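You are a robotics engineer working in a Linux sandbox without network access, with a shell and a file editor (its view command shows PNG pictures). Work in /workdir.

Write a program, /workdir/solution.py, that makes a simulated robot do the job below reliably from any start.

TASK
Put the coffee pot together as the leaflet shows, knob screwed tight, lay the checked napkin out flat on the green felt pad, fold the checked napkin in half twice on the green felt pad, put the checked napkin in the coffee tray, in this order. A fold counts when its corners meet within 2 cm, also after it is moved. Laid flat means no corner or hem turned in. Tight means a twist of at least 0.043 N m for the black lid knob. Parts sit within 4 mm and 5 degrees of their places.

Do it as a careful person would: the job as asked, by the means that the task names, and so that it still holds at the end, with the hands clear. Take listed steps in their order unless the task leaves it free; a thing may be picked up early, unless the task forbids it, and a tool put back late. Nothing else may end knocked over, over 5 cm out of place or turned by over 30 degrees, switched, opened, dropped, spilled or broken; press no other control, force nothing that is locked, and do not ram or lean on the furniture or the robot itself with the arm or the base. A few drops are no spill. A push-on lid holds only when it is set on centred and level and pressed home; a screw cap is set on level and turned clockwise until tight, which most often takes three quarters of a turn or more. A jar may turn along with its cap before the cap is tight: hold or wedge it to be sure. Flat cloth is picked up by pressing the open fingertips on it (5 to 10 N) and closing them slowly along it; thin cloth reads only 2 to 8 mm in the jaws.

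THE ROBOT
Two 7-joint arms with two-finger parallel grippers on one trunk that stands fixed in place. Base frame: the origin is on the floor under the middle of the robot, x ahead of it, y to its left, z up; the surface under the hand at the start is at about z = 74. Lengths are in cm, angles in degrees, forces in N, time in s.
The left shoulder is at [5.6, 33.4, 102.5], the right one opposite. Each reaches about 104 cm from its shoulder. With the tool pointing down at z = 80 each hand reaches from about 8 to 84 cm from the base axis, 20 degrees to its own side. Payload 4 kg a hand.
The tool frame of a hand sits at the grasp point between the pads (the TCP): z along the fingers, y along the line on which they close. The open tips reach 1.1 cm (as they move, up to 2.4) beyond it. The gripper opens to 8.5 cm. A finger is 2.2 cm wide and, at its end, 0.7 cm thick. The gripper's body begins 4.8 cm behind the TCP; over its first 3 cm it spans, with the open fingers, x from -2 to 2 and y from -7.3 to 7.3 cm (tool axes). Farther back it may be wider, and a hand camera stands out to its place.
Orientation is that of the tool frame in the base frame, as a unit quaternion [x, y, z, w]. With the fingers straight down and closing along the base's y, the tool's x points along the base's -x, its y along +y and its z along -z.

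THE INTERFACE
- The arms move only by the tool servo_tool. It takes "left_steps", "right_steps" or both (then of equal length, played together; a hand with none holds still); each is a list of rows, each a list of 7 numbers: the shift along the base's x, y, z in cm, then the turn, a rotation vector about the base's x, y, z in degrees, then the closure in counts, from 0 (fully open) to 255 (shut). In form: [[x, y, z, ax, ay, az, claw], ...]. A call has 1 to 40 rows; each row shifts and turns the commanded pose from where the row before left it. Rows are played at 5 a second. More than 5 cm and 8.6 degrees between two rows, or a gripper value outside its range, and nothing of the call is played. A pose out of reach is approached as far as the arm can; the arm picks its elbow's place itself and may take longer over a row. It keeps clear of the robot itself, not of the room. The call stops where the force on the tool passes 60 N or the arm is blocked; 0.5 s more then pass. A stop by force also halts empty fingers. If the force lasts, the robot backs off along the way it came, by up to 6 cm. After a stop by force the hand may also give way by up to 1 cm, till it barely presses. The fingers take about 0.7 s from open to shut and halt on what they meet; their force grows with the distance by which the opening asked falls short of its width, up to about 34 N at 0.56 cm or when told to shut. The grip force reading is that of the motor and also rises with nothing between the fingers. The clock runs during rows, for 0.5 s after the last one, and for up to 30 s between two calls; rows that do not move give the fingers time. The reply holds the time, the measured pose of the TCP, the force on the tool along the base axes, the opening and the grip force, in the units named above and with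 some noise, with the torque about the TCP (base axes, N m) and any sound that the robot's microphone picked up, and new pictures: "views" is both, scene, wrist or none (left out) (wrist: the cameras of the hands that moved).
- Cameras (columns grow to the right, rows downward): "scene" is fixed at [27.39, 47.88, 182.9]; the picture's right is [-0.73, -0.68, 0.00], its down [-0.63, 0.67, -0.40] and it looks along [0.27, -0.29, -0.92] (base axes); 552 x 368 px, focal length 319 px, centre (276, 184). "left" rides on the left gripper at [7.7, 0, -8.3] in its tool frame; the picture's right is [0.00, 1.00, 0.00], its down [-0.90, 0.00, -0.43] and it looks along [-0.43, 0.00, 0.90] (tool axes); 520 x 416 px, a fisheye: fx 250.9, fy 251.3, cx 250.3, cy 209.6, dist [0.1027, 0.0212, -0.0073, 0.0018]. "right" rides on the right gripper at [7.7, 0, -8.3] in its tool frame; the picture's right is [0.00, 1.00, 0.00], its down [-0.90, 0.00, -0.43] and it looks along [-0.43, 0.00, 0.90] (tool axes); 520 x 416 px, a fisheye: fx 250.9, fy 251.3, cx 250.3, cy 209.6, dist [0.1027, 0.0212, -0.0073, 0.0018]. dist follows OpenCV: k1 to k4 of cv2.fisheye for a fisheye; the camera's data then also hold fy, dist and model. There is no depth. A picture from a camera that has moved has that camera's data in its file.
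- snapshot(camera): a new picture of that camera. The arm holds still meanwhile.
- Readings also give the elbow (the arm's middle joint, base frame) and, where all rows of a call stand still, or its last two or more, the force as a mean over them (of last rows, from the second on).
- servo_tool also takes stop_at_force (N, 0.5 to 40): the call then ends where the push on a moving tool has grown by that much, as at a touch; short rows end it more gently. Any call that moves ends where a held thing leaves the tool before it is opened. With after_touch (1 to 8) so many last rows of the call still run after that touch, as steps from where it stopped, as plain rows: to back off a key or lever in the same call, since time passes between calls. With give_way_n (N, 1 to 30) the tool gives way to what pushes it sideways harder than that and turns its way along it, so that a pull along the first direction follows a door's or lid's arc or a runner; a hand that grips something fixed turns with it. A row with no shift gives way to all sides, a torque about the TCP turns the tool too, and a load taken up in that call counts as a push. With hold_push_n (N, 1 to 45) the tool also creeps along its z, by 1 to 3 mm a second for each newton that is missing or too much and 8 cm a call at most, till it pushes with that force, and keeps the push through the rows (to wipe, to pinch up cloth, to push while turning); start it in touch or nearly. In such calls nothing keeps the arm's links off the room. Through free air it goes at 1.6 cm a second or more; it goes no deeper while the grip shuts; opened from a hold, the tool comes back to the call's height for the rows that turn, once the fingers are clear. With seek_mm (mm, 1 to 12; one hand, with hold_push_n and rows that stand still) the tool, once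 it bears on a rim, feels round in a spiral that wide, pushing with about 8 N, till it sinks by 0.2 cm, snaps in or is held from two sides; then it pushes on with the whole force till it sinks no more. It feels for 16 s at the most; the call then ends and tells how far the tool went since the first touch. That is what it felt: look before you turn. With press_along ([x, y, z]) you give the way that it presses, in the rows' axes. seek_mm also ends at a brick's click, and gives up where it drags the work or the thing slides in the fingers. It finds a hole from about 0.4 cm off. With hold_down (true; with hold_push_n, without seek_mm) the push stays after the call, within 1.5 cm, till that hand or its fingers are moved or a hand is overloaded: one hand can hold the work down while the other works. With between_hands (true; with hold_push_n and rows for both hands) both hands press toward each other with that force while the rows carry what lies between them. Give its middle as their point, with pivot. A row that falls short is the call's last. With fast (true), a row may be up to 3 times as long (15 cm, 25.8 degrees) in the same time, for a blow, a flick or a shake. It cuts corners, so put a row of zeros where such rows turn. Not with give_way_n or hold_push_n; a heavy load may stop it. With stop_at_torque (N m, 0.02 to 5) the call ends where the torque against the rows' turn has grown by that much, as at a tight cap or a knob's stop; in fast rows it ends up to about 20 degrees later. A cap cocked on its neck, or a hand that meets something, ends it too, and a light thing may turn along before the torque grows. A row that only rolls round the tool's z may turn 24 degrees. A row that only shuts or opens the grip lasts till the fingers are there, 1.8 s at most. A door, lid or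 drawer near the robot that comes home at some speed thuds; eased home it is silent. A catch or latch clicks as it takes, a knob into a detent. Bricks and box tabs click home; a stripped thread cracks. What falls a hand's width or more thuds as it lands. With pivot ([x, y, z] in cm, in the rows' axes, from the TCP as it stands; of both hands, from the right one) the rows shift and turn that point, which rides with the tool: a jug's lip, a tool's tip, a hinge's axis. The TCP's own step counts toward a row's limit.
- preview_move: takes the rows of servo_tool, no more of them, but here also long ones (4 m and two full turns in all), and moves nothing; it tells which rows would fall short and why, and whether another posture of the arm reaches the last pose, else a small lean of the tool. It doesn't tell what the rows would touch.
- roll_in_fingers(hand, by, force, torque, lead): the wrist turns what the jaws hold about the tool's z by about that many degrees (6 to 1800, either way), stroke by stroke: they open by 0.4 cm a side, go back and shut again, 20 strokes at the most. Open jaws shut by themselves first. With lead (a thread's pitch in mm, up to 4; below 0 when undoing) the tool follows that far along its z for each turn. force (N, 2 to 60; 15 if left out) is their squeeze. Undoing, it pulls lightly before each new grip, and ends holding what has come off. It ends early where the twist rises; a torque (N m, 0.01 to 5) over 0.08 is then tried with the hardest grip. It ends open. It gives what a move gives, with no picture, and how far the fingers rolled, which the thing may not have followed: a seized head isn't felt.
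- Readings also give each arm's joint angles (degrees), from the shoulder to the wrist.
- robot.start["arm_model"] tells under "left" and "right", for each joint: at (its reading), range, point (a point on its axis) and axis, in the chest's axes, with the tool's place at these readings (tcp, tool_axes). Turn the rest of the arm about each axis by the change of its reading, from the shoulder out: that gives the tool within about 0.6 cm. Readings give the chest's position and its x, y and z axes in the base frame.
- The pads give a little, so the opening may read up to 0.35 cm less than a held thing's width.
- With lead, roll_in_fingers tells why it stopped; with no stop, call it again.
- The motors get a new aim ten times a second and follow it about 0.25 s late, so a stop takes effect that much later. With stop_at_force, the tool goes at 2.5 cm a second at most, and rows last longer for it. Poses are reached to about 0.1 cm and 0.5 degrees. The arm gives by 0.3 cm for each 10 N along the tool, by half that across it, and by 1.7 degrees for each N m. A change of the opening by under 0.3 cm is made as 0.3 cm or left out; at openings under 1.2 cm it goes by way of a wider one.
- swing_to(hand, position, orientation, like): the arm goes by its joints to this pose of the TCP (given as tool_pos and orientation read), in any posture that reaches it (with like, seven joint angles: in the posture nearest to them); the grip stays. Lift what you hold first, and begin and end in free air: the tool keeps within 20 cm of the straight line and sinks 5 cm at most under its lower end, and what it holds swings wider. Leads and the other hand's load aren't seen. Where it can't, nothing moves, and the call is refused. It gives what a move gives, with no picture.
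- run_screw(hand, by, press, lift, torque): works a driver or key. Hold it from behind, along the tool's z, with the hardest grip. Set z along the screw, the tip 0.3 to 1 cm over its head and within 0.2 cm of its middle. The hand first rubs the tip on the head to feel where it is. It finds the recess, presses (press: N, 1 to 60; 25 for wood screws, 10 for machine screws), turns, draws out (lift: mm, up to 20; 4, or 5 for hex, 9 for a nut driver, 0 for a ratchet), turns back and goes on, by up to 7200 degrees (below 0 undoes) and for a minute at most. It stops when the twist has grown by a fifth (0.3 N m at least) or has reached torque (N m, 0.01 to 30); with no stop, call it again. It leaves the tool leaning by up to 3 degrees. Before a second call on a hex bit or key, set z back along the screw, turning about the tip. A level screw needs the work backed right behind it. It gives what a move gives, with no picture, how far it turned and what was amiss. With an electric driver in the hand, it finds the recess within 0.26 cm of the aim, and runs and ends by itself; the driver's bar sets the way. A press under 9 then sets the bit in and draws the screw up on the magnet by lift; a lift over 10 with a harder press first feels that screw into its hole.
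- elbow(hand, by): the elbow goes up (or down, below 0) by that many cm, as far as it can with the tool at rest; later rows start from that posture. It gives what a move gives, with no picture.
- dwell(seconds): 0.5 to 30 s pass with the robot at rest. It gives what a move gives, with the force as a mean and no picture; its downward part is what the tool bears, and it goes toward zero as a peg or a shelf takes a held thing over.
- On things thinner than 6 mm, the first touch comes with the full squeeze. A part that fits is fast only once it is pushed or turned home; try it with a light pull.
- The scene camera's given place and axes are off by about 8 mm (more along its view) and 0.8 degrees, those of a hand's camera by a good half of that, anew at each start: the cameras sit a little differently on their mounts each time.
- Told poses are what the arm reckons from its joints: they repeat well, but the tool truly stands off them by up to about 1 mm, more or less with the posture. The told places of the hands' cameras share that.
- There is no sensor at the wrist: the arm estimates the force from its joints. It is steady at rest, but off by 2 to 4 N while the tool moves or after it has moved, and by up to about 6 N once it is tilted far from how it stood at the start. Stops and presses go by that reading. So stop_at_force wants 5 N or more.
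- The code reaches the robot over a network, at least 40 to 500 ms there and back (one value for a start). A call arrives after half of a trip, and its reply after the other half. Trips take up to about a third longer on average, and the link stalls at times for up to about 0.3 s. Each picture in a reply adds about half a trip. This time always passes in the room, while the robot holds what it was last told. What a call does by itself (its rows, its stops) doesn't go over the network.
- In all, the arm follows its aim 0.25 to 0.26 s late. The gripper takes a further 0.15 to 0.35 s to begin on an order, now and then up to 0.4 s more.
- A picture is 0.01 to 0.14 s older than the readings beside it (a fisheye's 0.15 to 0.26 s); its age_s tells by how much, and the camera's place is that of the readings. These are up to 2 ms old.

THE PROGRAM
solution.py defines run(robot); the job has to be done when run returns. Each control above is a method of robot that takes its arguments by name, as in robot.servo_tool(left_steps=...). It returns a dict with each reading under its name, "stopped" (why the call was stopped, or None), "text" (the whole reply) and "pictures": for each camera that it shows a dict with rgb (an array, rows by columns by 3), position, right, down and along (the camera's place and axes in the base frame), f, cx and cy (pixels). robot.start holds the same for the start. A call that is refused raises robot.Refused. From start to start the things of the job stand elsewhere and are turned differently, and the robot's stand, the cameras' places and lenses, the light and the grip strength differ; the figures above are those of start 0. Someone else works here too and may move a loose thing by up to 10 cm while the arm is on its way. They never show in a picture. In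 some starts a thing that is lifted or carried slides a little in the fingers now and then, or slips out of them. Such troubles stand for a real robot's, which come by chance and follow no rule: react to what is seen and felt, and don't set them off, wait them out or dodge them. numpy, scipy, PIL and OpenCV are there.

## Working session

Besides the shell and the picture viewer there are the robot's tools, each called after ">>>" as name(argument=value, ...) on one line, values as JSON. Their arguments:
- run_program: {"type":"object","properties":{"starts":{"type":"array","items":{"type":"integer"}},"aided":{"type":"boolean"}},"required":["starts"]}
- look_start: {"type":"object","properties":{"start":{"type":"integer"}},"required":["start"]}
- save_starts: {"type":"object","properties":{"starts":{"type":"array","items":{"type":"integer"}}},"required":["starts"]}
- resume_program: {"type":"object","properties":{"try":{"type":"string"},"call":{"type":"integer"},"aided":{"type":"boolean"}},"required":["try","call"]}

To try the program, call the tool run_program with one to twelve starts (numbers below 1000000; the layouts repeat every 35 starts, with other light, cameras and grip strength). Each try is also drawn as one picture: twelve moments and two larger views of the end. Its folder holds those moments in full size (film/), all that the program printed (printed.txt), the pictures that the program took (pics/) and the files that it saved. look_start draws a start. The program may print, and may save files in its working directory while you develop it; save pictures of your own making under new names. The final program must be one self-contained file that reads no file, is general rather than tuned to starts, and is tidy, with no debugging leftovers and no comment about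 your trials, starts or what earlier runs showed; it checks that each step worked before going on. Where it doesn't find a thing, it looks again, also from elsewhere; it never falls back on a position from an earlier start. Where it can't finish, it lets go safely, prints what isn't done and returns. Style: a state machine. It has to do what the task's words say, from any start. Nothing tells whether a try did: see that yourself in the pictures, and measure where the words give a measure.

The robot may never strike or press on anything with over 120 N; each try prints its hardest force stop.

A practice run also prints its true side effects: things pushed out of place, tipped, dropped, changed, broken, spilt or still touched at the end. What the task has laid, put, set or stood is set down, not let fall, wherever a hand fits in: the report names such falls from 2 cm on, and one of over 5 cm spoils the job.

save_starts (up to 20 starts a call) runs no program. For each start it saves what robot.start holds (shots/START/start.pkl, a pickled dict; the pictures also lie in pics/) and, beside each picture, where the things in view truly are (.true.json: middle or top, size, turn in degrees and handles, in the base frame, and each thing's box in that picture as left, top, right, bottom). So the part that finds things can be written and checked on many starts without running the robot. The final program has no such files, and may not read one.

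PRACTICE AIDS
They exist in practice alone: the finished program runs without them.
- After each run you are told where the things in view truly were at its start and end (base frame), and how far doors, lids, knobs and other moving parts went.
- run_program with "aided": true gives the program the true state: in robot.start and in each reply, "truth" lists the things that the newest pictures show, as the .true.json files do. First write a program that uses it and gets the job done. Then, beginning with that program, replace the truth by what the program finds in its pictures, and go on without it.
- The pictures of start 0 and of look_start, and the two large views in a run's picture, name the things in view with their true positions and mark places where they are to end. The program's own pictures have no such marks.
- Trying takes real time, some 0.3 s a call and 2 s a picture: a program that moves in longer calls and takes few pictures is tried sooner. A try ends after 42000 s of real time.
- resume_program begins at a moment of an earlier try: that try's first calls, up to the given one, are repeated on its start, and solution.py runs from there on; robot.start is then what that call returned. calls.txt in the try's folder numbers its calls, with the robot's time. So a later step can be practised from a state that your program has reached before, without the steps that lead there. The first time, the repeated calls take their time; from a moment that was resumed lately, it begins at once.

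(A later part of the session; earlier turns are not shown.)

>>> run_program(starts=[20,21,22,23,24,25,26,27,28,29,30,31])

```text
start 20: the program ran to its end; ended at 2565 s after 945 calls; force stops 0; side effects: none; picture: runs/117_start20/film.png
truly, at the start (base frame, cm): blue enamel pot middle [63.5, 30.4, 80.0], turned 3.0 degrees; filter chamber middle [57.9, 43.6, 78.0], turned -90.0 degrees; coffee tamper middle [59.8, 60.3, 76.7], turned -141.0 degrees; water sieve middle [45.0, 54.4, 74.9], turned 87.0 degrees; enamel lid middle [44.7, 37.3, 75.5], turned -110.0 degrees; black lid knob middle [74.1, 46.8, 75.1], turned -126.0 degrees; checked napkin middle [46.4, -27.7, 75.9], its own corners [[38.3, -18.0, 74.1], [36.8, -27.0, 74.9], [46.1, -29.3, 78.3], [48.5, -21.7, 74.1]], 21% lying open; green felt pad top [58.0, 5.3, 74.4], turned -90.0 degrees; coffee tray top [77.4, -32.1, 74.5], turned -113.0 degrees
truly, at the end (base frame, cm): blue enamel pot middle [63.6, 30.5, 80.0], turned 1.0 degrees; filter chamber middle [64.0, 30.4, 88.6], turned 79.0 degrees; water sieve middle [64.1, 30.4, 91.9], turned -21.0 degrees; enamel lid middle [64.1, 30.3, 93.5], turned 55.0 degrees; black lid knob middle [64.1, 30.3, 95.7], turned 104.0 degrees; checked napkin middle [76.6, -31.6, 74.8], its own corners [[85.8, -27.5, 75.2], [85.1, -27.3, 75.5], [85.8, -27.3, 74.6], [86.3, -27.5, 75.3]], 26% lying open; green felt pad top [58.0, 5.3, 74.4], turned -90.0 degrees; coffee tray top [77.4, -32.1, 74.5], turned -113.0 degrees; coffee tray middle [77.4, -32.1, 75.5], turned -113.0 degrees
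offer: stopped in row 7 (left hand): the held thing left the tool; the commanded pose is now the measured one
offer: stopped in row 7 (left hand): the held thing left the tool; the commanded pose is now the measured one
the napkin does not lie folded in the tray
lay_by_two: the fingers do not hold the cloth
the napkin does not lie as it should after 1 folds
lay_by_two: the fingers do not hold the cloth

start 21: the program ran to its end; ended at 1793 s after 681 calls; force stops 0; side effects: none; picture: runs/117_start21/film.png
truly, at the start (base frame, cm): blue enamel pot middle [72.0, 21.1, 80.0], turned -14.0 degrees; filter chamber middle [74.5, 37.8, 78.0], turned -20.0 degrees; coffee tamper middle [66.6, 49.9, 76.7], turned -36.0 degrees; water sieve middle [51.5, 41.6, 74.9], turned 10.0 degrees; enamel lid middle [54.4, 22.6, 75.5], turned -79.0 degrees; black lid knob middle [60.5, 38.2, 75.1], turned 154.0 degrees; checked napkin middle [54.0, -38.5, 75.9], its own corners [[49.1, -30.0, 74.1], [43.8, -36.8, 74.9], [63.4, -42.0, 74.1], [56.5, -33.1, 74.1]], 22% lying open; green felt pad top [63.0, -4.7, 74.4], turned -90.0 degrees; coffee tray top [91.1, -30.5, 74.5], turned -115.0 degrees
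truly, at the end (base frame, cm): blue enamel pot middle [70.8, 20.7, 80.0], turned -13.0 degrees; filter chamber middle [71.0, 20.7, 88.6], turned -34.0 degrees; water sieve middle [71.1, 20.5, 91.9], turned -13.0 degrees; enamel lid middle [71.1, 20.6, 93.5], turned -127.0 degrees; black lid knob middle [71.1, 20.6, 95.7], turned 58.0 degrees; checked napkin middle [92.2, -30.7, 74.8], its own corners [[101.6, -26.8, 75.0], [102.1, -26.8, 75.1], [100.9, -26.6, 75.3], [101.2, -26.5, 75.4]], 26% lying open; green felt pad top [63.0, -4.7, 74.4], turned -90.0 degrees; coffee tray top [91.1, -30.5, 74.5], turned -115.0 degrees
the corners of the fold do not meet
the corners of the fold do not meet

start 22: the program ran to its end; ended at 397 s after 255 calls; force stops 0; side effects: none; picture: runs/117_start22/film.png
truly, at the start (base frame, cm): blue enamel pot middle [67.7, 22.2, 80.0], turned 6.0 degrees; filter chamber middle [75.3, 41.7, 78.0], turned -163.0 degrees; coffee tamper middle [61.6, 34.1, 76.7], turned -94.0 degrees; water sieve middle [55.2, 53.0, 74.9], turned -53.0 degrees; enamel lid middle [49.5, 28.7, 75.5], turned 47.0 degrees; black lid knob middle [55.1, 41.5, 75.1], turned 49.0 degrees; checked napkin middle [54.4, -30.7, 76.1], its own corners [[51.5, -20.6, 74.5], [45.9, -26.9, 74.1], [51.7, -31.6, 78.4], [58.1, -24.9, 74.1]], 20% lying open; green felt pad top [63.0, -4.7, 74.4], turned -90.0 degrees; coffee tray top [92.4, -37.0, 74.5], turned -112.0 degrees
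truly, at the end (base frame, cm): blue enamel pot middle [67.7, 22.2, 80.0], turned 6.0 degrees; filter chamber middle [75.7, 51.0, 78.5], turned 163.0 degrees; coffee tamper middle [61.6, 34.1, 76.7], turned -94.0 degrees; water sieve middle [55.2, 53.0, 74.9], turned -53.0 degrees; enamel lid middle [49.5, 28.7, 75.5], turned 47.0 degrees; black lid knob middle [55.1, 41.5, 75.1], turned 49.0 degrees; checked napkin middle [54.4, -30.7, 76.1], its own corners [[51.5, -20.6, 74.5], [45.9, -26.9, 74.1], [51.7, -31.6, 78.4], [58.1, -24.9, 74.1]], 20% lying open; green felt pad top [63.0, -4.7, 74.4], turned -90.0 degrees; coffee tray top [92.4, -37.0, 74.5], turned -112.0 degrees
offer: stopped in row 8 (left hand): the held thing left the tool; the commanded pose is now the measured one
fetch_out: the move fell short
fetch_out: the move fell short
fetch_out: the move fell short
fetch_out: the move fell short
fetch_out: the move fell short
fetch_out: the move fell short
fetch_out: the move fell short
withdraw: no clear way for the left hand
withdraw: no clear way for the left hand
withdraw: no clear way for the left hand
withdraw: no clear way for the left hand
withdraw: no clear way for the left hand
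withdraw: no clear way for the left hand
withdraw: no clear way for the left hand
withdraw: no clear way for the left hand
withdraw: no clear way for the left hand
withdraw: no clear way for the left hand
Not done: putting the coffee pot together; laying the napkin out flat; folding the napkin twice; putting the napkin in the tray.

start 23: the program ran to its end; ended at 892 s after 362 calls; force stops 0; side effects: none; picture: runs/117_start23/film.png
truly, at the start (base frame, cm): blue enamel pot middle [58.2, 25.9, 80.0], turned 4.0 degrees; filter chamber middle [72.2, 47.8, 78.0], turned 77.0 degrees; coffee tamper middle [43.5, 50.9, 76.7], turned 76.0 degrees; water sieve middle [55.7, 39.8, 74.9], turned -103.0 degrees; enamel lid middle [41.4, 23.2, 75.5], turned 5.0 degrees; black lid knob middle [56.7, 55.5, 75.1], turned -76.0 degrees; checked napkin middle [50.3, -24.9, 75.5], its own corners [[40.2, -16.0, 74.5], [39.4, -24.0, 74.7], [60.1, -28.7, 74.1], [49.9, -18.6, 75.8]], 28% lying open; green felt pad top [58.0, 0.3, 74.4], turned -90.0 degrees; coffee tray top [76.1, -32.8, 74.5], turned -77.0 degrees
truly, at the end (base frame, cm): blue enamel pot middle [58.2, 25.9, 80.0], turned 4.0 degrees; filter chamber middle [58.5, 25.8, 88.6], turned 59.0 degrees; water sieve middle [58.4, 25.8, 91.9], turned 54.0 degrees; enamel lid middle [58.4, 25.9, 93.5], turned -16.0 degrees; black lid knob middle [58.4, 25.9, 95.7], turned -167.0 degrees; checked napkin middle [75.6, -31.4, 74.7], its own corners [[82.3, -23.8, 74.9], [83.1, -23.8, 74.6], [82.7, -24.3, 74.6], [82.8, -24.3, 75.0]], 26% lying open; green felt pad top [58.0, 0.3, 74.4], turned -90.0 degrees; coffee tray top [76.1, -32.8, 74.5], turned -77.0 degrees; coffee tray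 middle [76.1, -32.8, 75.5], turned -77.0 degrees
lay_by_two: the fingers do not hold the cloth

start 24: the program ran to its end; ended at 1551 s after 621 calls; force stops 0; side effects: none; picture: runs/117_start24/film.png
truly, at the start (base frame, cm): blue enamel pot middle [62.1, 33.4, 80.0], turned 10.0 degrees; filter chamber middle [69.3, 49.7, 78.0], turned -176.0 degrees; coffee tamper middle [56.5, 48.3, 76.7], turned 154.0 degrees; water sieve middle [43.9, 51.1, 74.9], turned -157.0 degrees; enamel lid middle [42.5, 33.3, 75.5], turned 42.0 degrees; black lid knob middle [58.0, 58.1, 75.1], turned -15.0 degrees; checked napkin middle [49.2, -32.1, 75.9], its own corners [[43.1, -22.0, 74.1], [40.6, -32.5, 74.7], [50.9, -34.4, 79.7], [51.1, -24.4, 74.1]], 21% lying open; green felt pad top [58.0, 5.3, 74.4], turned -90.0 degrees; coffee tray top [86.5, -25.0, 74.5], turned -103.0 degrees
truly, at the end (base frame, cm): blue enamel pot middle [62.1, 33.4, 80.0], turned 10.0 degrees; filter chamber middle [62.5, 33.5, 88.6], turned 164.0 degrees; water sieve middle [62.3, 33.5, 91.9], turned 6.0 degrees; enamel lid middle [62.4, 33.5, 93.5], turned -135.0 degrees; black lid knob middle [62.4, 33.5, 95.7], turned -67.0 degrees; checked napkin middle [87.0, -25.5, 74.8], its own corners [[95.0, -19.2, 75.2], [95.1, -19.4, 75.2], [95.1, -19.9, 75.6], [95.1, -19.1, 74.6]], 26% lying open; green felt pad top [58.0, 5.3, 74.4], turned -90.0 degrees; coffee tray top [86.5, -25.0, 74.5], turned -103.0 degrees
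lay_by_two: the fingers do not hold the cloth
grip_end: the fingers do not hold the cloth
grip_end: the fingers do not hold the cloth
grip_end: the fingers do not hold the cloth
the napkin's end cannot be taken
grip_end: the fingers do not hold the cloth
grip_end: the fingers do not hold the cloth
grip_end: the fingers do not hold the cloth
the napkin's end cannot be taken

start 25: the program ran to its end; ended at 1399 s after 486 calls; force stops 0; side effects: none; picture: runs/117_start25/film.png
truly, at the start (base frame, cm): blue enamel pot middle [69.0, 20.5, 80.0], turned 13.0 degrees; filter chamber middle [74.9, 39.3, 78.0], turned -84.0 degrees; coffee tamper middle [57.7, 46.1, 76.7], turned -62.0 degrees; water sieve middle [40.0, 39.1, 74.9], turned -39.0 degrees; enamel lid middle [47.0, 20.4, 75.5], turned -97.0 degrees; black lid knob middle [64.7, 34.1, 75.1], turned 32.0 degrees; checked napkin middle [47.0, -37.0, 76.2], its own corners [[41.6, -26.9, 74.4], [37.8, -34.2, 75.0], [51.7, -40.9, 74.6], [48.5, -31.2, 75.5]], 19% lying open; green felt pad top [58.0, -4.7, 74.4], turned -90.0 degrees; coffee tray top [77.4, -42.5, 74.5], turned -77.0 degrees
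truly, at the end (base frame, cm): blue enamel pot middle [69.0, 20.5, 80.0], turned 13.0 degrees; filter chamber middle [69.3, 20.6, 88.6], turned -105.0 degrees; water sieve middle [69.3, 20.6, 91.9], turned 57.0 degrees; enamel lid middle [69.4, 20.6, 93.5], turned 139.0 degrees; black lid knob middle [69.4, 20.6, 95.7], turned -79.0 degrees; checked napkin middle [76.5, -41.1, 74.9], its own corners [[84.0, -34.2, 75.4], [83.9, -33.9, 75.4], [84.0, -34.4, 74.8], [83.8, -34.5, 75.9]], 26% lying open; green felt pad top [58.0, -4.7, 74.4], turned -90.0 degrees; coffee tray top [77.4, -42.5, 74.5], turned -77.0 degrees; coffee tray middle [77.4, -42.5, 75.5], turned -77.0 degrees
the corners of the fold do not meet

start 26: the program ran to its end; ended at 1205 s after 465 calls; force stops 0; side effects: none; picture: runs/117_start26/film.png
truly, at the start (base frame, cm): blue enamel pot middle [63.3, 30.3, 80.0], turned 13.0 degrees; filter chamber middle [82.3, 46.2, 78.0], turned -128.0 degrees; coffee tamper middle [48.7, 60.4, 76.7], turned 7.0 degrees; water sieve middle [43.1, 44.0, 74.9], turned 96.0 degrees; enamel lid middle [42.5, 28.9, 75.5], turned 75.0 degrees; black lid knob middle [42.6, 52.4, 75.1], turned -60.0 degrees; checked napkin middle [51.5, -29.8, 76.1], its own corners [[45.1, -18.3, 75.1], [43.1, -25.6, 74.3], [54.9, -32.0, 76.5], [58.9, -26.6, 75.0]], 21% lying open; green felt pad top [58.0, 5.3, 74.4], turned -90.0 degrees; coffee tray top [77.4, -31.0, 74.5], turned -62.0 degrees
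truly, at the end (base frame, cm): blue enamel pot middle [63.2, 30.4, 80.0], turned 12.0 degrees; filter chamber middle [63.7, 30.4, 88.6], turned 165.0 degrees; water sieve middle [63.7, 30.4, 91.9], turned -131.0 degrees; enamel lid middle [63.6, 30.4, 93.5], turned -38.0 degrees; black lid knob middle [63.6, 30.4, 95.7], turned -137.0 degrees; checked napkin middle [78.0, -31.3, 74.8], its own corners [[87.9, -32.0, 75.0], [88.3, -32.3, 75.1], [87.4, -32.4, 75.1], [87.8, -32.0, 75.1]], 26% lying open; green felt pad top [58.0, 5.3, 74.4], turned -90.0 degrees; coffee tray top [77.4, -31.0, 74.5], turned -62.0 degrees; coffee tray middle [77.4, -31.0, 75.5], turned -62.0 degrees
pick: stopped in row 3 (left hand): the held thing left the tool; the commanded pose is now the measured one
lay_by_two: the fingers do not hold the cloth
the napkin does not lie as it should after 1 folds

start 27: the program ran to its end; ended at 295 s after 179 calls; force stops 0; side effects: none; picture: runs/117_start27/film.png
truly, at the start (base frame, cm): blue enamel pot middle [64.7, 30.8, 80.0], turned -4.0 degrees; filter chamber middle [65.4, 48.3, 78.0], turned -65.0 degrees; coffee tamper middle [50.0, 50.4, 76.7], turned -75.0 degrees; water sieve middle [51.2, 61.6, 74.9], turned 177.0 degrees; enamel lid middle [43.7, 31.6, 75.5], turned 73.0 degrees; black lid knob middle [65.4, 62.6, 75.1], turned -52.0 degrees; checked napkin middle [48.1, -21.3, 76.1], its own corners [[41.1, -11.9, 74.7], [39.5, -19.8, 74.3], [46.8, -24.2, 80.0], [49.5, -15.0, 75.2]], 21% lying open; green felt pad top [58.0, 5.3, 74.4], turned -90.0 degrees; coffee tray top [77.0, -28.6, 74.5], turned -94.0 degrees; coffee tray middle [77.0, -28.6, 75.5], turned -94.0 degrees
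truly, at the end (base frame, cm): blue enamel pot middle [64.8, 30.8, 80.0], turned -4.0 degrees; filter chamber middle [65.1, 30.8, 88.6], turned -81.0 degrees; water sieve middle [65.2, 30.7, 91.9], turned 144.0 degrees; enamel lid middle [43.7, 31.6, 75.5], turned 73.0 degrees; black lid knob middle [65.4, 62.6, 75.1], turned -52.0 degrees; checked napkin middle [48.1, -21.3, 76.1], its own corners [[41.1, -11.9, 74.7], [39.5, -19.8, 74.3], [46.8, -24.2, 80.0], [49.5, -15.0, 75.2]], 21% lying open; green felt pad top [58.0, 5.3, 74.4], turned -90.0 degrees; coffee tray top [77.0, -28.6, 74.5], turned -94.0 degrees; coffee tray middle [77.0, -28.6, 75.5], turned -94.0 degrees
Not done: putting the coffee pot together; laying the napkin out flat; folding the napkin twice; putting the napkin in the tray.

start 28: the program ran to its end; ended at 1008 s after 369 calls; force stops 0; side effects: none; picture: runs/117_start28/film.png
truly, at the start (base frame, cm): blue enamel pot middle [71.5, 27.1, 80.0], turned -5.0 degrees; filter chamber middle [77.5, 43.4, 78.0], turned -168.0 degrees; coffee tamper middle [54.5, 33.4, 76.7], turned -30.0 degrees; water sieve middle [55.6, 56.6, 74.9], turned -49.0 degrees; enamel lid middle [42.7, 24.6, 75.5], turned -10.0 degrees; black lid knob middle [61.9, 44.5, 75.1], turned 106.0 degrees; checked napkin middle [48.6, -32.8, 75.8], its own corners [[42.7, -23.2, 74.1], [39.0, -32.7, 74.9], [54.4, -35.9, 74.1], [51.5, -26.6, 74.1]], 22% lying open; green felt pad top [58.0, 0.3, 74.4], turned -90.0 degrees; coffee tray top [86.1, -32.5, 74.5], turned -73.0 degrees
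truly, at the end (base frame, cm): blue enamel pot middle [71.5, 27.1, 80.0], turned -5.0 degrees; filter chamber middle [71.9, 27.0, 88.6], turned 138.0 degrees; water sieve middle [72.0, 27.0, 91.9], turned -94.0 degrees; enamel lid middle [72.1, 27.0, 93.5], turned 171.0 degrees; black lid knob middle [72.1, 27.0, 95.7], turned 12.0 degrees; checked napkin middle [86.8, -32.7, 74.7], its own corners [[92.7, -24.3, 75.4], [92.3, -24.1, 74.6], [92.1, -23.9, 74.9], [92.7, -24.3, 74.9]], 26% lying open; green felt pad top [58.0, 0.3, 74.4], turned -90.0 degrees; coffee tray top [86.1, -32.5, 74.5], turned -73.0 degrees

start 29: the program ran to its end; ended at 1062 s after 389 calls; force stops 0; side effects: none; picture: runs/117_start29/film.png
truly, at the start (base frame, cm): blue enamel pot middle [67.9, 31.8, 80.0], turned -177.0 degrees; filter chamber middle [59.9, 46.0, 78.0], turned 91.0 degrees; coffee tamper middle [60.8, 59.2, 76.7], turned -95.0 degrees; water sieve middle [46.4, 56.0, 74.9], turned -46.0 degrees; enamel lid middle [44.2, 30.4, 75.5], turned 169.0 degrees; black lid knob middle [45.8, 45.2, 75.1], turned 45.0 degrees; checked napkin middle [50.1, -29.6, 75.8], its own corners [[44.8, -20.7, 74.1], [39.8, -28.2, 75.0], [62.5, -38.6, 74.1], [53.7, -24.4, 74.4]], 23% lying open; green felt pad top [58.0, 5.3, 74.4], turned -90.0 degrees; coffee tray top [82.6, -25.7, 74.5], turned -71.0 degrees; coffee tray middle [82.6, -25.7, 75.5], turned -71.0 degrees
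truly, at the end (base frame, cm): blue enamel pot middle [67.9, 31.8, 80.0], turned -177.0 degrees; filter chamber middle [67.7, 31.8, 88.6], turned 93.0 degrees; water sieve middle [67.7, 31.8, 91.9], turned -101.0 degrees; enamel lid middle [67.8, 31.8, 93.5], turned -20.0 degrees; black lid knob middle [67.8, 31.8, 95.7], turned -69.0 degrees; checked napkin middle [81.8, -25.5, 74.8], its own corners [[87.5, -17.4, 74.8], [87.7, -17.4, 74.7], [88.3, -17.6, 75.3], [88.4, -17.2, 75.4]], 27% lying open; green felt pad top [58.0, 5.3, 74.4], turned -90.0 degrees; coffee tray top [82.6, -25.7, 74.5], turned -71.0 degrees
lay_by_two: the fingers do not hold the cloth
lay_by_two: the fingers do not hold the cloth

start 30: the program ran to its end; ended at 1149 s after 468 calls; force stops 0; side effects: none; picture: runs/117_start30/film.png
truly, at the start (base frame, cm): blue enamel pot middle [73.4, 31.3, 80.0], turned 5.0 degrees; filter chamber middle [51.4, 41.3, 78.0], turned 154.0 degrees; coffee tamper middle [63.2, 49.6, 76.7], turned -164.0 degrees; water sieve middle [66.8, 61.1, 74.9], turned 86.0 degrees; enamel lid middle [51.7, 28.5, 75.5], turned -95.0 degrees; black lid knob middle [73.9, 50.1, 75.1], turned 139.0 degrees; checked napkin middle [54.6, -28.5, 75.8], its own corners [[45.3, -21.2, 74.1], [44.8, -30.8, 74.1], [61.5, -26.8, 75.2], [51.9, -23.1, 74.9]], 21% lying open; green felt pad top [63.0, 5.3, 74.4], turned -90.0 degrees; coffee tray top [86.5, -30.5, 74.5], turned -113.0 degrees
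truly, at the end (base frame, cm): blue enamel pot middle [71.7, 38.4, 80.0], turned 5.0 degrees; filter chamber middle [72.0, 38.4, 88.6], turned 140.0 degrees; water sieve middle [72.1, 38.3, 91.9], turned 26.0 degrees; enamel lid middle [72.2, 38.4, 93.5], turned 90.0 degrees; black lid knob middle [72.2, 38.4, 95.7], turned -6.0 degrees; checked napkin middle [87.4, -30.8, 74.8], its own corners [[96.0, -25.2, 74.9], [95.6, -26.5, 75.2], [96.2, -25.8, 74.6], [96.3, -25.8, 75.0]], 26% lying open; green felt pad top [63.0, 5.3, 74.4], turned -90.0 degrees; coffee tray top [86.5, -30.5, 74.5], turned -113.0 degrees
draw_pot: the pot is not where it was
the corners of the fold do not meet
lay_by_two: the fingers do not hold the cloth
lay_by_two: the fingers do not hold the cloth

start 31: the program ran to its end; ended at 2591 s after 957 calls; force stops 0; side effects: none; picture: runs/117_start31/film.png
truly, at the start (base frame, cm): blue enamel pot middle [71.3, 29.7, 80.0], turned 93.0 degrees; filter chamber middle [69.8, 55.7, 78.0], turned 25.0 degrees; coffee tamper middle [57.7, 35.9, 76.7], turned -99.0 degrees; water sieve middle [41.1, 47.0, 74.9], turned -179.0 degrees; enamel lid middle [41.4, 31.6, 75.5], turned 160.0 degrees; black lid knob middle [70.8, 44.2, 75.1], turned -136.0 degrees; checked napkin middle [49.6, -21.4, 75.7], its own corners [[44.7, -12.0, 74.5], [40.7, -20.9, 74.4], [48.8, -22.6, 77.9], [51.1, -14.1, 74.1]], 21% lying open; green felt pad top [58.0, 5.3, 74.4], turned -90.0 degrees; coffee tray top [76.1, -30.9, 74.5], turned -86.0 degrees
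truly, at the end (base frame, cm): blue enamel pot middle [74.2, 31.0, 80.0], turned 130.0 degrees; filter chamber middle [73.9, 31.4, 88.6], turned 63.0 degrees; water sieve middle [73.8, 31.5, 91.9], turned 156.0 degrees; enamel lid middle [73.8, 31.5, 93.5], turned 8.0 degrees; black lid knob middle [73.8, 31.5, 95.7], turned 110.0 degrees; checked napkin middle [75.5, -29.8, 74.8], its own corners [[82.9, -22.4, 74.6], [82.7, -23.2, 75.2], [82.9, -22.4, 75.4], [83.0, -23.4, 75.4]], 26% lying open; green felt pad top [58.0, 5.3, 74.4], turned -90.0 degrees; coffee tray top [76.1, -30.9, 74.5], turned -86.0 degrees; coffee tray middle [76.1, -30.9, 75.5], turned -86.0 degrees
pick: the filter chamber is not where it was
lay_by_two: the fingers do not hold the cloth
lay_by_two: the fingers do not hold the cloth
lay_by_two: the fingers do not hold the cloth
the napkin does not lie folded in the tray
lay_by_two: the fingers do not hold the cloth
the napkin does not lie folded in the tray
smooth: no clear way for the left hand
lay_by_two: the fingers do not hold the cloth
smooth: no clear way for the left hand
```

View /workdir/runs/117_start22/film.png

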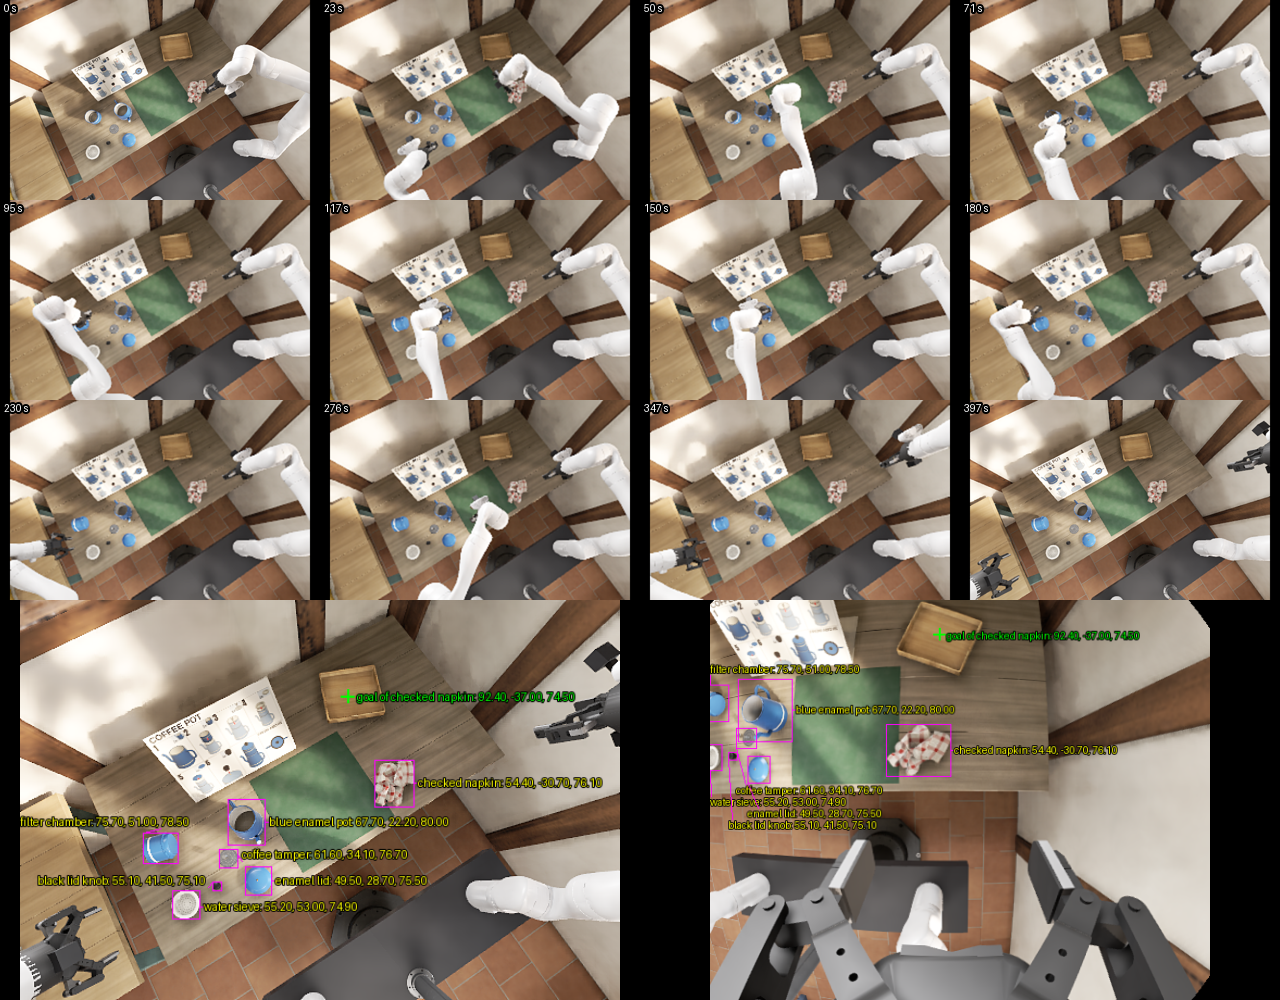

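```bash
cd /workdir && sed -n 105,470p src/m_job.py
```

```text
class Assembly(Machine):
    """Stacks the parts on the pot in the leaflet's order with the left hand, and screws the knob tight."""

    def __init__(self, rig):
        super().__init__(rig)
        self.arm = rig.left
        self.stack = [POT]
        self.feet = {}
        self.spout = heading(0)
        self.held = self.stance = None
        self.sag = 0.0
        self.set_in = self.threaded = False

    @property
    def part(self):
        return LEAFLET[len(self.stack) - 1]

    @property
    def stack_top(self):
        return TABLE + max(part.seat + part.height for part in self.stack)

    def record(self, part, foot):
        self.feet[part] = foot
        self.room.posts[part.name] = [(foot, part.radius, foot[2] + part.height)]
        if part is POT:
            self.room.posts[part.name] += [(foot[:2] + out * self.spout, 1.5, foot[2] + part.height)
                                           for out in (-8.7, -6.5, 6.5, 8.7)]

    def holding(self, part):
        return self.arm.asked_gap == SHUT and -0.3 < self.arm.gap - part.grasp.width < 0.5

    def held_pose(self):
        """The held part's foot and axis in the base frame."""
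        foot, axis = self.held
        return self.arm.pos + self.arm.axes @ foot, self.arm.axes @ axis

    def note_held(self, foot, axis):
        self.held = (foot - self.arm.pos) @ self.arm.axes, axis @ self.arm.axes

    def carrying_goal(self, foot, yaw):
        """The goal that holds the part upright with its foot there."""
        axes = attitude(yaw)
        axis = axes @ self.held[1]
        axes = turn(unit(np.cross(axis, UP)) * np.degrees(np.arccos(np.clip(axis[2], -1, 1)))) @ axes
        return Goal(foot - axes @ self.held[0], axes, SHUT)

    def carry(self, part, foot, yaw):
        rim = self.held[0] + part.radius * unit(np.cross(at(heading(np.arange(0, 360, 30)), 0), self.held[1]))
        self.rig.travel(self.arm, self.carrying_goal(foot, yaw), rim, (part.name,), step=3)

    def grasp_goal(self, part):
        """The most upright grasp of the part that the arm reaches with room around the hand."""
        foot, grasp, arm = self.feet[part], part.grasp, self.arm
        options = []
        for swing, side, tilt in itertools.product(range(-140, 141, 20), (1, -1), (0, 8, 16, 24)):
            yaw = bearing(arm.outward(foot)) + swing
            axes = attitude(yaw, tilt * heading(yaw))
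            tips = foot + at(side * grasp.radius * heading(yaw + 90), part.height - grasp.depth + tilt / 90)
            goal = Goal(tips - tip_length(grasp.width) * axes[:, 2], axes, grasp.gap)
            room = self.room.clearance(arm.outline(goal), self.beneath(part))
            slack = arm.slack(goal._replace(pos=goal.pos + 4 * UP))
            options.append((min(room, 3) + 5 * min(slack, 0.3) - tilt / 16 - abs(swing) / 200, goal))
        return max(options, key=lambda option: option[0])[1]

    def slanting_approach(self, part):
        """Goals that lead the fingers from aside to the upper end of a part that has fallen over or is hemmed in.

        The hand leans as little as the room allows, both now and when it sets the part down upright.
        """
        (foot, axis, _), grasp, arm = self.stance, part.grasp, self.arm
        tilt = round(np.degrees(np.arccos(axis[2])))
        below = 0 if grasp.radius else grasp.depth / 2
        ways = [bearing(axis)] if tilt else range(0, 360, 20)
        options = []
        for way, swing, side, lean in itertools.product(ways, (0, 180), (1, -1), range(max(tilt - 65, 0), 66, 5)):
            axes = attitude(way + swing, -lean * heading(way))
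            touch = foot + (part.height - below) * axis + at(side * grasp.radius * heading(way + 90), 0.25)
            goals = [Goal(touch + (beyond - tip_length(grasp.width)) * axes[:, 2], axes, grasp.gap)
                     for beyond in (-3.8, grasp.depth - below)]
            room = sum(min(self.room.clearance(arm.outline(goal), [part.name]), 2) for goal in goals)
            goals.insert(0, arm.within_reach(goals[0]._replace(pos=goals[0].pos + part.height * UP)))
            slack = min(map(arm.slack, goals + [arm.within_reach(Goal(touch, attitude(way + swing)))]))
            if (tilt - lean if swing else lean) <= CAMERA_LEAN:
                options.append((room + 5 * min(slack, 0.3) - abs(lean - tilt / 2) / 40 - swing / 500, goals))
        return max(options, key=lambda option: option[0])[1]

    def beneath(self, part):
        """The names of the part and of those that it stands on."""
        return [other.name for other, foot in self.feet.items() if norm((foot - self.feet[part])[:2]) < 3]

    def sight(self, view, part, blur=0.0):
        """Follows the part if it has moved by more than the view's blur; how far, or None if it is not there."""
        foot = self.feet[part]
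        sighting = find_part([view], part, foot, 3, foot[2])
        note("sight", part.name, sighting.foot, sighting.quality)
        if sighting.quality < part.ring.least:
            return None
        if norm(sighting.foot - foot) > blur:
            self.record(part, sighting.foot)
        return norm(sighting.foot - foot)

    def seize(self, part, approach):
        self.rig.go({self.arm: approach}, stop_at_force=10)
        self.rig.grip(self.arm, SHUT)
        if not self.holding(part):
            raise Trouble("the jaws read %.1f cm on the %s" % (self.arm.gap, part.name))

    def take(self, part):
        """Grips the part, unless a look on the way shows that it stands elsewhere."""
        rig, arm = self.rig, self.arm
        goal = self.grasp_goal(part)
        grip = goal.pos - self.feet[part]
        on_table = self.feet[part][2] < TABLE + 1
        hovers = [Goal(part.height * UP - goal.axes @ [CAMERA_AT[0], 0, 4.5], goal.axes, OPEN),
                  goal._replace(pos=grip + (part.grasp.depth + 0.8) * UP)]
        for hover in hovers:
            hover = arm.within_reach(hover._replace(pos=self.feet[part] + hover.pos))
            if hover.gap == OPEN and (not on_table or self.room.clearance(arm.outline(hover), [part.name]) < 1.5):
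                continue
            rig.travel(arm, hover if on_table else hover._replace(pos=hover.pos + 2.5 * UP))
            moved = self.sight(rig.picture(arm), part, 0.45 * (part is KNOB and hover.gap < OPEN)) if on_table else 0
            if moved is None or moved > 0.7:
                raise Trouble("the %s is not where it was" % part.name)
        goal = goal._replace(pos=self.feet[part] + grip)
        self.seize(part, [goal._replace(pos=at(goal.pos, arm.pos[2] - 0.4)), goal])
        across = (self.feet[part] - arm.pos) @ arm.axes[:, 1]
        self.note_held(self.feet[part] + arm.axes[:, 1] * (np.sign(across) * part.grasp.radius - across), UP)
        self.sag = sag_of(rig.picture(arm), part, self.held_pose()[0])
        note("gripped", part.name, arm.gap, "nominal", err(part, self.held_pose()[0] + part.height / 2 * UP, arm), self.sag)

    def lower(self, *feet):
        """Lowers the held part's foot through these places till it is borne; how far short it stopped."""
        arm = self.arm
        grip = arm.pos - self.held_pose()[0]
        for _ in range(2):
            ahead = [foot for foot in feet[:-1] if foot[2] < self.held_pose()[0][2]] + [feet[-1]]
            self.rig.move({arm: [Goal(foot + grip) for foot in ahead]}, step=0.3, stop_at_force=7)
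            if self.held_pose()[0][2] - feet[-1][2] < 0.15:
                break
        return self.held_pose()[0][2] - feet[-1][2]

    def wiggle(self, foot):
        """Lets the held part down from this place of its foot in small circles, wider at each try, in which it finds a narrow fit."""
        start, radius = foot + self.arm.pos - self.held_pose()[0], np.interp(self.visits["seat"], [1, 4], [0.25, 0.55])
        circles = [Goal(start + at(radius * heading(45 * k), -k / 48)) for k in range(38)]
        self.rig.move({self.arm: circles}, step=0.4, stop_at_force=12)

    def let_go(self, part):
        foot = self.held_pose()[0]
        self.rig.grip(self.arm, part.grasp.width + 1.4)
        self.held = None
        self.record(part, foot)
        rise = part.grasp.depth + (3.5 if part is TAMPER else 1.5)
        self.raise_hand(self.arm, rise + 0.5)

    def look_down_on(self, target, closely=False):
        """A look with the fingers higher than all that may stand around, or a closer one where there is room."""
        near, far = (viewpoint(target, distance, bearing(self.arm.outward(target)))
                     for distance in (19, max(23, self.stack_top + 15 - target[2])))
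        return self.rig.look(self.arm, near if closely and self.room.clearance(self.arm.outline(near)) > 2 else far)

    # The states.

    def begin(self):
        return self.survey

    def recover(self):
        if self.held is not None and self.holding(self.part):
            return self.set_aside
        self.held = None
        self.free_hand(self.arm)
        if self.threaded:
            return self.screw
        near_stack = POT in self.feet and norm((self.arm.pos - self.feet[POT])[:2]) < 10
        return self.inspect if near_stack else self.survey

    def abandon(self):
        if self.held is not None and self.holding(self.part):
            self.set_aside()
        super().abandon()

    def survey(self):
        """Finds the pot and the loose parts; where one is missing, it looks again, and over the pad as well."""
        again = self.visits["survey"] > 1
        lookouts = [((-8, 36), (14, 0)), ((10, 38), (25, 0)), ((0, 52), (14, 10))] + [((-4, 8), (14, 0))] * again
        centre = self.room.pad.centre + 4 * again * heading(130 * self.visits["survey"])
        views = [self.rig.look(self.arm, viewpoint(at(centre + offset, TABLE), 40, 0, lean)) for offset, lean in lookouts]
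        middle, half = self.room.pad.centre + [1, 38 - 12 * again], (23, 28 + 12 * again)
        found = []
        for part in (POT, LID, CHAMBER, SIEVE, TAMPER, KNOB):
            if part in self.stack[1:]:
                continue
            shown = self.topmost if part is POT else part
            sighting = find_part(views, shown, middle, half, TABLE + shown.seat * (part is POT), found)
            note("survey", part.name, sighting.foot, sighting.quality)
            if sighting.quality < 1.5 * shown.ring.least:
                view = self.look_down_on(sighting.foot + shown.height * UP)
                sighting = find_part([view], shown, sighting.foot, 4, sighting.foot[2])
                note("closer", part.name, sighting.foot, sighting.quality)
            if sighting.quality < shown.ring.least and part is CHAMBER:
                sighting = sighting._replace(foot=find_blue_body(views, middle, half, found))
            if sighting.quality < shown.ring.least and part not in FIGURES:
                if part in (POT, self.part):
                    return self.survey
                continue
            found.append((part, at(sighting.foot, TABLE if part is POT else self.room.ground(sighting.foot))))
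            if part is POT:
                self.spout = spout_line(views, found[0][1])
                self.shift_stack(shown, sighting.foot)
            else:
                self.record(*found[-1])
        return self.measure_pot if len(self.stack) == 1 else self.appraise

    @property
    def topmost(self):
        return max(self.stack, key=lambda part: part.seat + part.height)

    def shift_stack(self, part, foot):
        """Follows the whole stack if one of its parts shows that it has been moved."""
        if POT not in self.feet:
            self.record(POT, foot)
        shift = at(foot - self.feet[part], 0)
        if norm(shift) > 0.6:
            for member in self.stack:
                self.record(member, self.feet[member] + shift)
        return norm(shift) > 0.6

    def measure_pot(self):
        moved = self.sight(self.look_down_on(at(self.feet[POT], self.stack_top)), POT)
        if moved is None:
            return self.survey
        return self.draw_pot if norm(self.overreach()) > 0.6 else self.appraise

    def overreach(self):
        """The shift of the pot that lets an upright hand work on top of the stack."""
        top = Goal(at(self.feet[POT], TABLE + 26), attitude(0))
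        return self.arm.within_reach(top).pos - top.pos

    def draw_pot(self):
        shift = self.overreach()
        self.take(POT)
        start = self.arm.pos + 0.6 * UP
        self.rig.move({self.arm: [Goal(start), Goal(start + shift + 0.5 * unit(shift))]}, step=0.5)
        self.lower(at(self.held_pose()[0], TABLE))
        self.let_go(POT)
        self.record(POT, at(self.feet[POT], TABLE))
        return self.measure_pot

    def appraise(self):
        """Looks whether the next part has fallen over. An upturned knob takes two quarter turns, the first in any direction."""
        part = self.part
        if part not in FIGURES:
            return self.pick if part in self.feet else self.survey
        view = self.look_down_on(self.feet[part] + part.height * UP, part is KNOB)
        foot, axis, quality = self.stance = find_stance(view, part, self.feet[part])
        if axis[2] == 1 and find_part([view], KNOB_HOLE, foot, 0.2, foot[2]).quality > KNOB_HOLE.ring.least:
            axis = at(unit((foot - self.feet[POT])[:2]), 0)
            self.stance = Sighting(foot + part.height / 2 * (UP - axis), axis, quality)
        if axis[2] < 1 and quality > FIGURES[part].least:
            return self.fetch_out
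        return self.survey if self.sight(view, part) is None else self.pick

    def fetch_out(self):
        part, arm = self.part, self.arm
        above, ready, goal = self.slanting_approach(part)
        self.rig.travel(arm, above)
        self.seize(part, [ready, goal])
        self.note_held(*self.stance[:2])
        self.rig.go({arm: [Goal(ready.pos), Goal(above.pos)]}, step=1)
        note("righting", yaw_and_lean(goal.axes), self.arm.gap); shot(self.rig, self.arm, "up")
        return self.set_aside

    def pick(self):
        part, arm, foot = self.part, self.arm, self.feet[self.part]
        on_stack = foot[2] > TABLE + 1
        if not on_stack and self.room.clearance(arm.outline(self.grasp_goal(part)), [part.name]) < 0.5:
            self.stance = Sighting(foot, UP, 1.0)
            return self.fetch_out
        self.take(part)
        self.rig.go({arm: [Goal(arm.pos + (max(self.stack_top - foot[2], 0) * on_stack + 2.5) * UP)]}, step=1)
        return self.set_aside if on_stack or (part is KNOB and self.held[1][2] > -0.998) else self.offer

    def set_aside(self):
        """Stands the part where there is most room for it and for the hand, to take it afresh."""
        def merit(spot, yaw):
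            goal = self.carrying_goal(spot, yaw)
            room, hand_room = (self.room.clearance(points, [self.part.name]) for points in (spot[None], self.arm.outline(goal)))
            return min(room, 3 * hand_room, 3 * self.arm.slack(goal)) - norm(spot) / 20 - abs(yaw) / 100

        spots = at(self.room.pad.centre + list(itertools.product(range(-14, 7, 4), range(26, 51, 4))), TABLE)
        spot, yaw = max(itertools.product(spots, (0, 90, -90)), key=lambda option: merit(*option))
        self.carry(self.part, spot + 2 * UP, yaw)
        self.lower(spot)
        self.let_go(self.part)
        self.record(self.part, spot)
        return self.survey

    def offer(self):
        """Holds the part just short of the stack, where one picture shows both."""
        part, outward = self.part, self.arm.outward(self.feet[POT])
        self.carry(part, at(self.feet[POT][:2] - 8.5 * outward, self.stack_top + 2.5), bearing(outward))
        if not self.holding(part):
            raise Trouble("the %s has slipped out" % part.name)
        view = self.rig.picture(self.arm)
        below = find_part([view], self.topmost, self.feet[self.topmost], 11, self.feet[self.topmost][2])
        note("below", below.foot - self.feet[self.topmost], below.quality)
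        if below.quality < self.topmost.ring.least:
            raise Trouble("the pot is not where it was")
        if self.shift_stack(self.topmost, below.foot):
            return self.set_aside if part is CHAMBER and norm(self.overreach()) > 0.6 else self.offer
        slid = sag_of(view, part, self.held_pose()[0]) - self.sag
        note("slid", slid)
        if slid > 0.3 and part in (CHAMBER, SIEVE):
            self.note_held(self.held_pose()[0] - slid * UP, UP)
        self.record(self.topmost, below.foot if self.topmost is not POT else (below.foot + self.feet[POT]) / 2)
        note("held", part.name, self.arm.gap, "nominal", err(part, self.held_pose()[0] + part.height / 2 * UP, self.arm))
        return self.start_thread if part is KNOB else self.seat

    def seat(self):
        """Enters the mouth below at its middle, and comes to rest on the pot's axis."""
        part, arm = self.part, self.arm
        mouth = at(self.feet[self.topmost], self.stack_top)
        over = self.carrying_goal(mouth + 2 * UP, bearing(arm.outward(mouth)))
        self.rig.go({arm: [over]}, step=2, rest=1)
        self.lower(mouth + 0.7 * UP, at(mouth, TABLE + part.seat + 1.45))
        if part in (TAMPER, SIEVE) or self.visits["seat"] > 1:
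            self.wiggle(at(mouth, self.held_pose()[0][2]))
        short = self.lower(at(mouth, TABLE + part.seat + 0.5), at(self.feet[POT], TABLE + part.seat))
        note("short", short)
        if short > (2.0 if part is TAMPER else 0.45):
            self.rig.move({arm: [over]}, step=1)
            return self.offer if self.visits["seat"] % 2 else self.set_aside
        self.let_go(part)
        self.set_in = True
        return self.inspect

    def inspect(self):
        """Looks whether the part sits in its place, or lies on top of the stack."""
        part = self.part
        view = self.look_down_on(at(self.feet[POT], max(self.stack_top, TABLE + part.seat + part.height)))
        shown = TAMPER_HEAD if part is TAMPER else part
        seated = find_part([view], shown, self.feet[POT], 2, TABLE + part.seat)
        note("inspect", part.name, seated.foot - self.feet[POT], seated.quality, "ERR", err(part, seated.foot + part.height / 2 * UP))
        play = 0.65 if part in (LID, KNOB) else 0.45
        sits = self.set_in and seated.quality > shown.ring.least and norm((seated.foot - self.feet[POT])[:2]) < play
        if sits and part is TAMPER:
            disc = find_part([view], TAMPER_DISC, seated.foot, 1.5, seated.foot[2])
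            sits = disc.quality < TAMPER_DISC.ring.least or norm(disc.foot - seated.foot) < 0.4
        if sits:
            self.record(part, seated.foot)
            self.stack.append(part)
            self.visits.clear()
            self.set_in = False
            return None if part is KNOB else self.appraise
        self.set_in = False
        if self.threaded:
            return self.screw
        atop = find_part([view], part, self.feet[POT], 5, self.stack_top)
        best = max(seated, atop, key=lambda sighting: sighting.quality)
        note("atop", atop.foot - self.feet[POT], atop.quality)
        if best.quality < part.ring.least:
            return self.survey
        self.record(part, best.foot)
        return self.pick

    def twist(self, angle, push):
```

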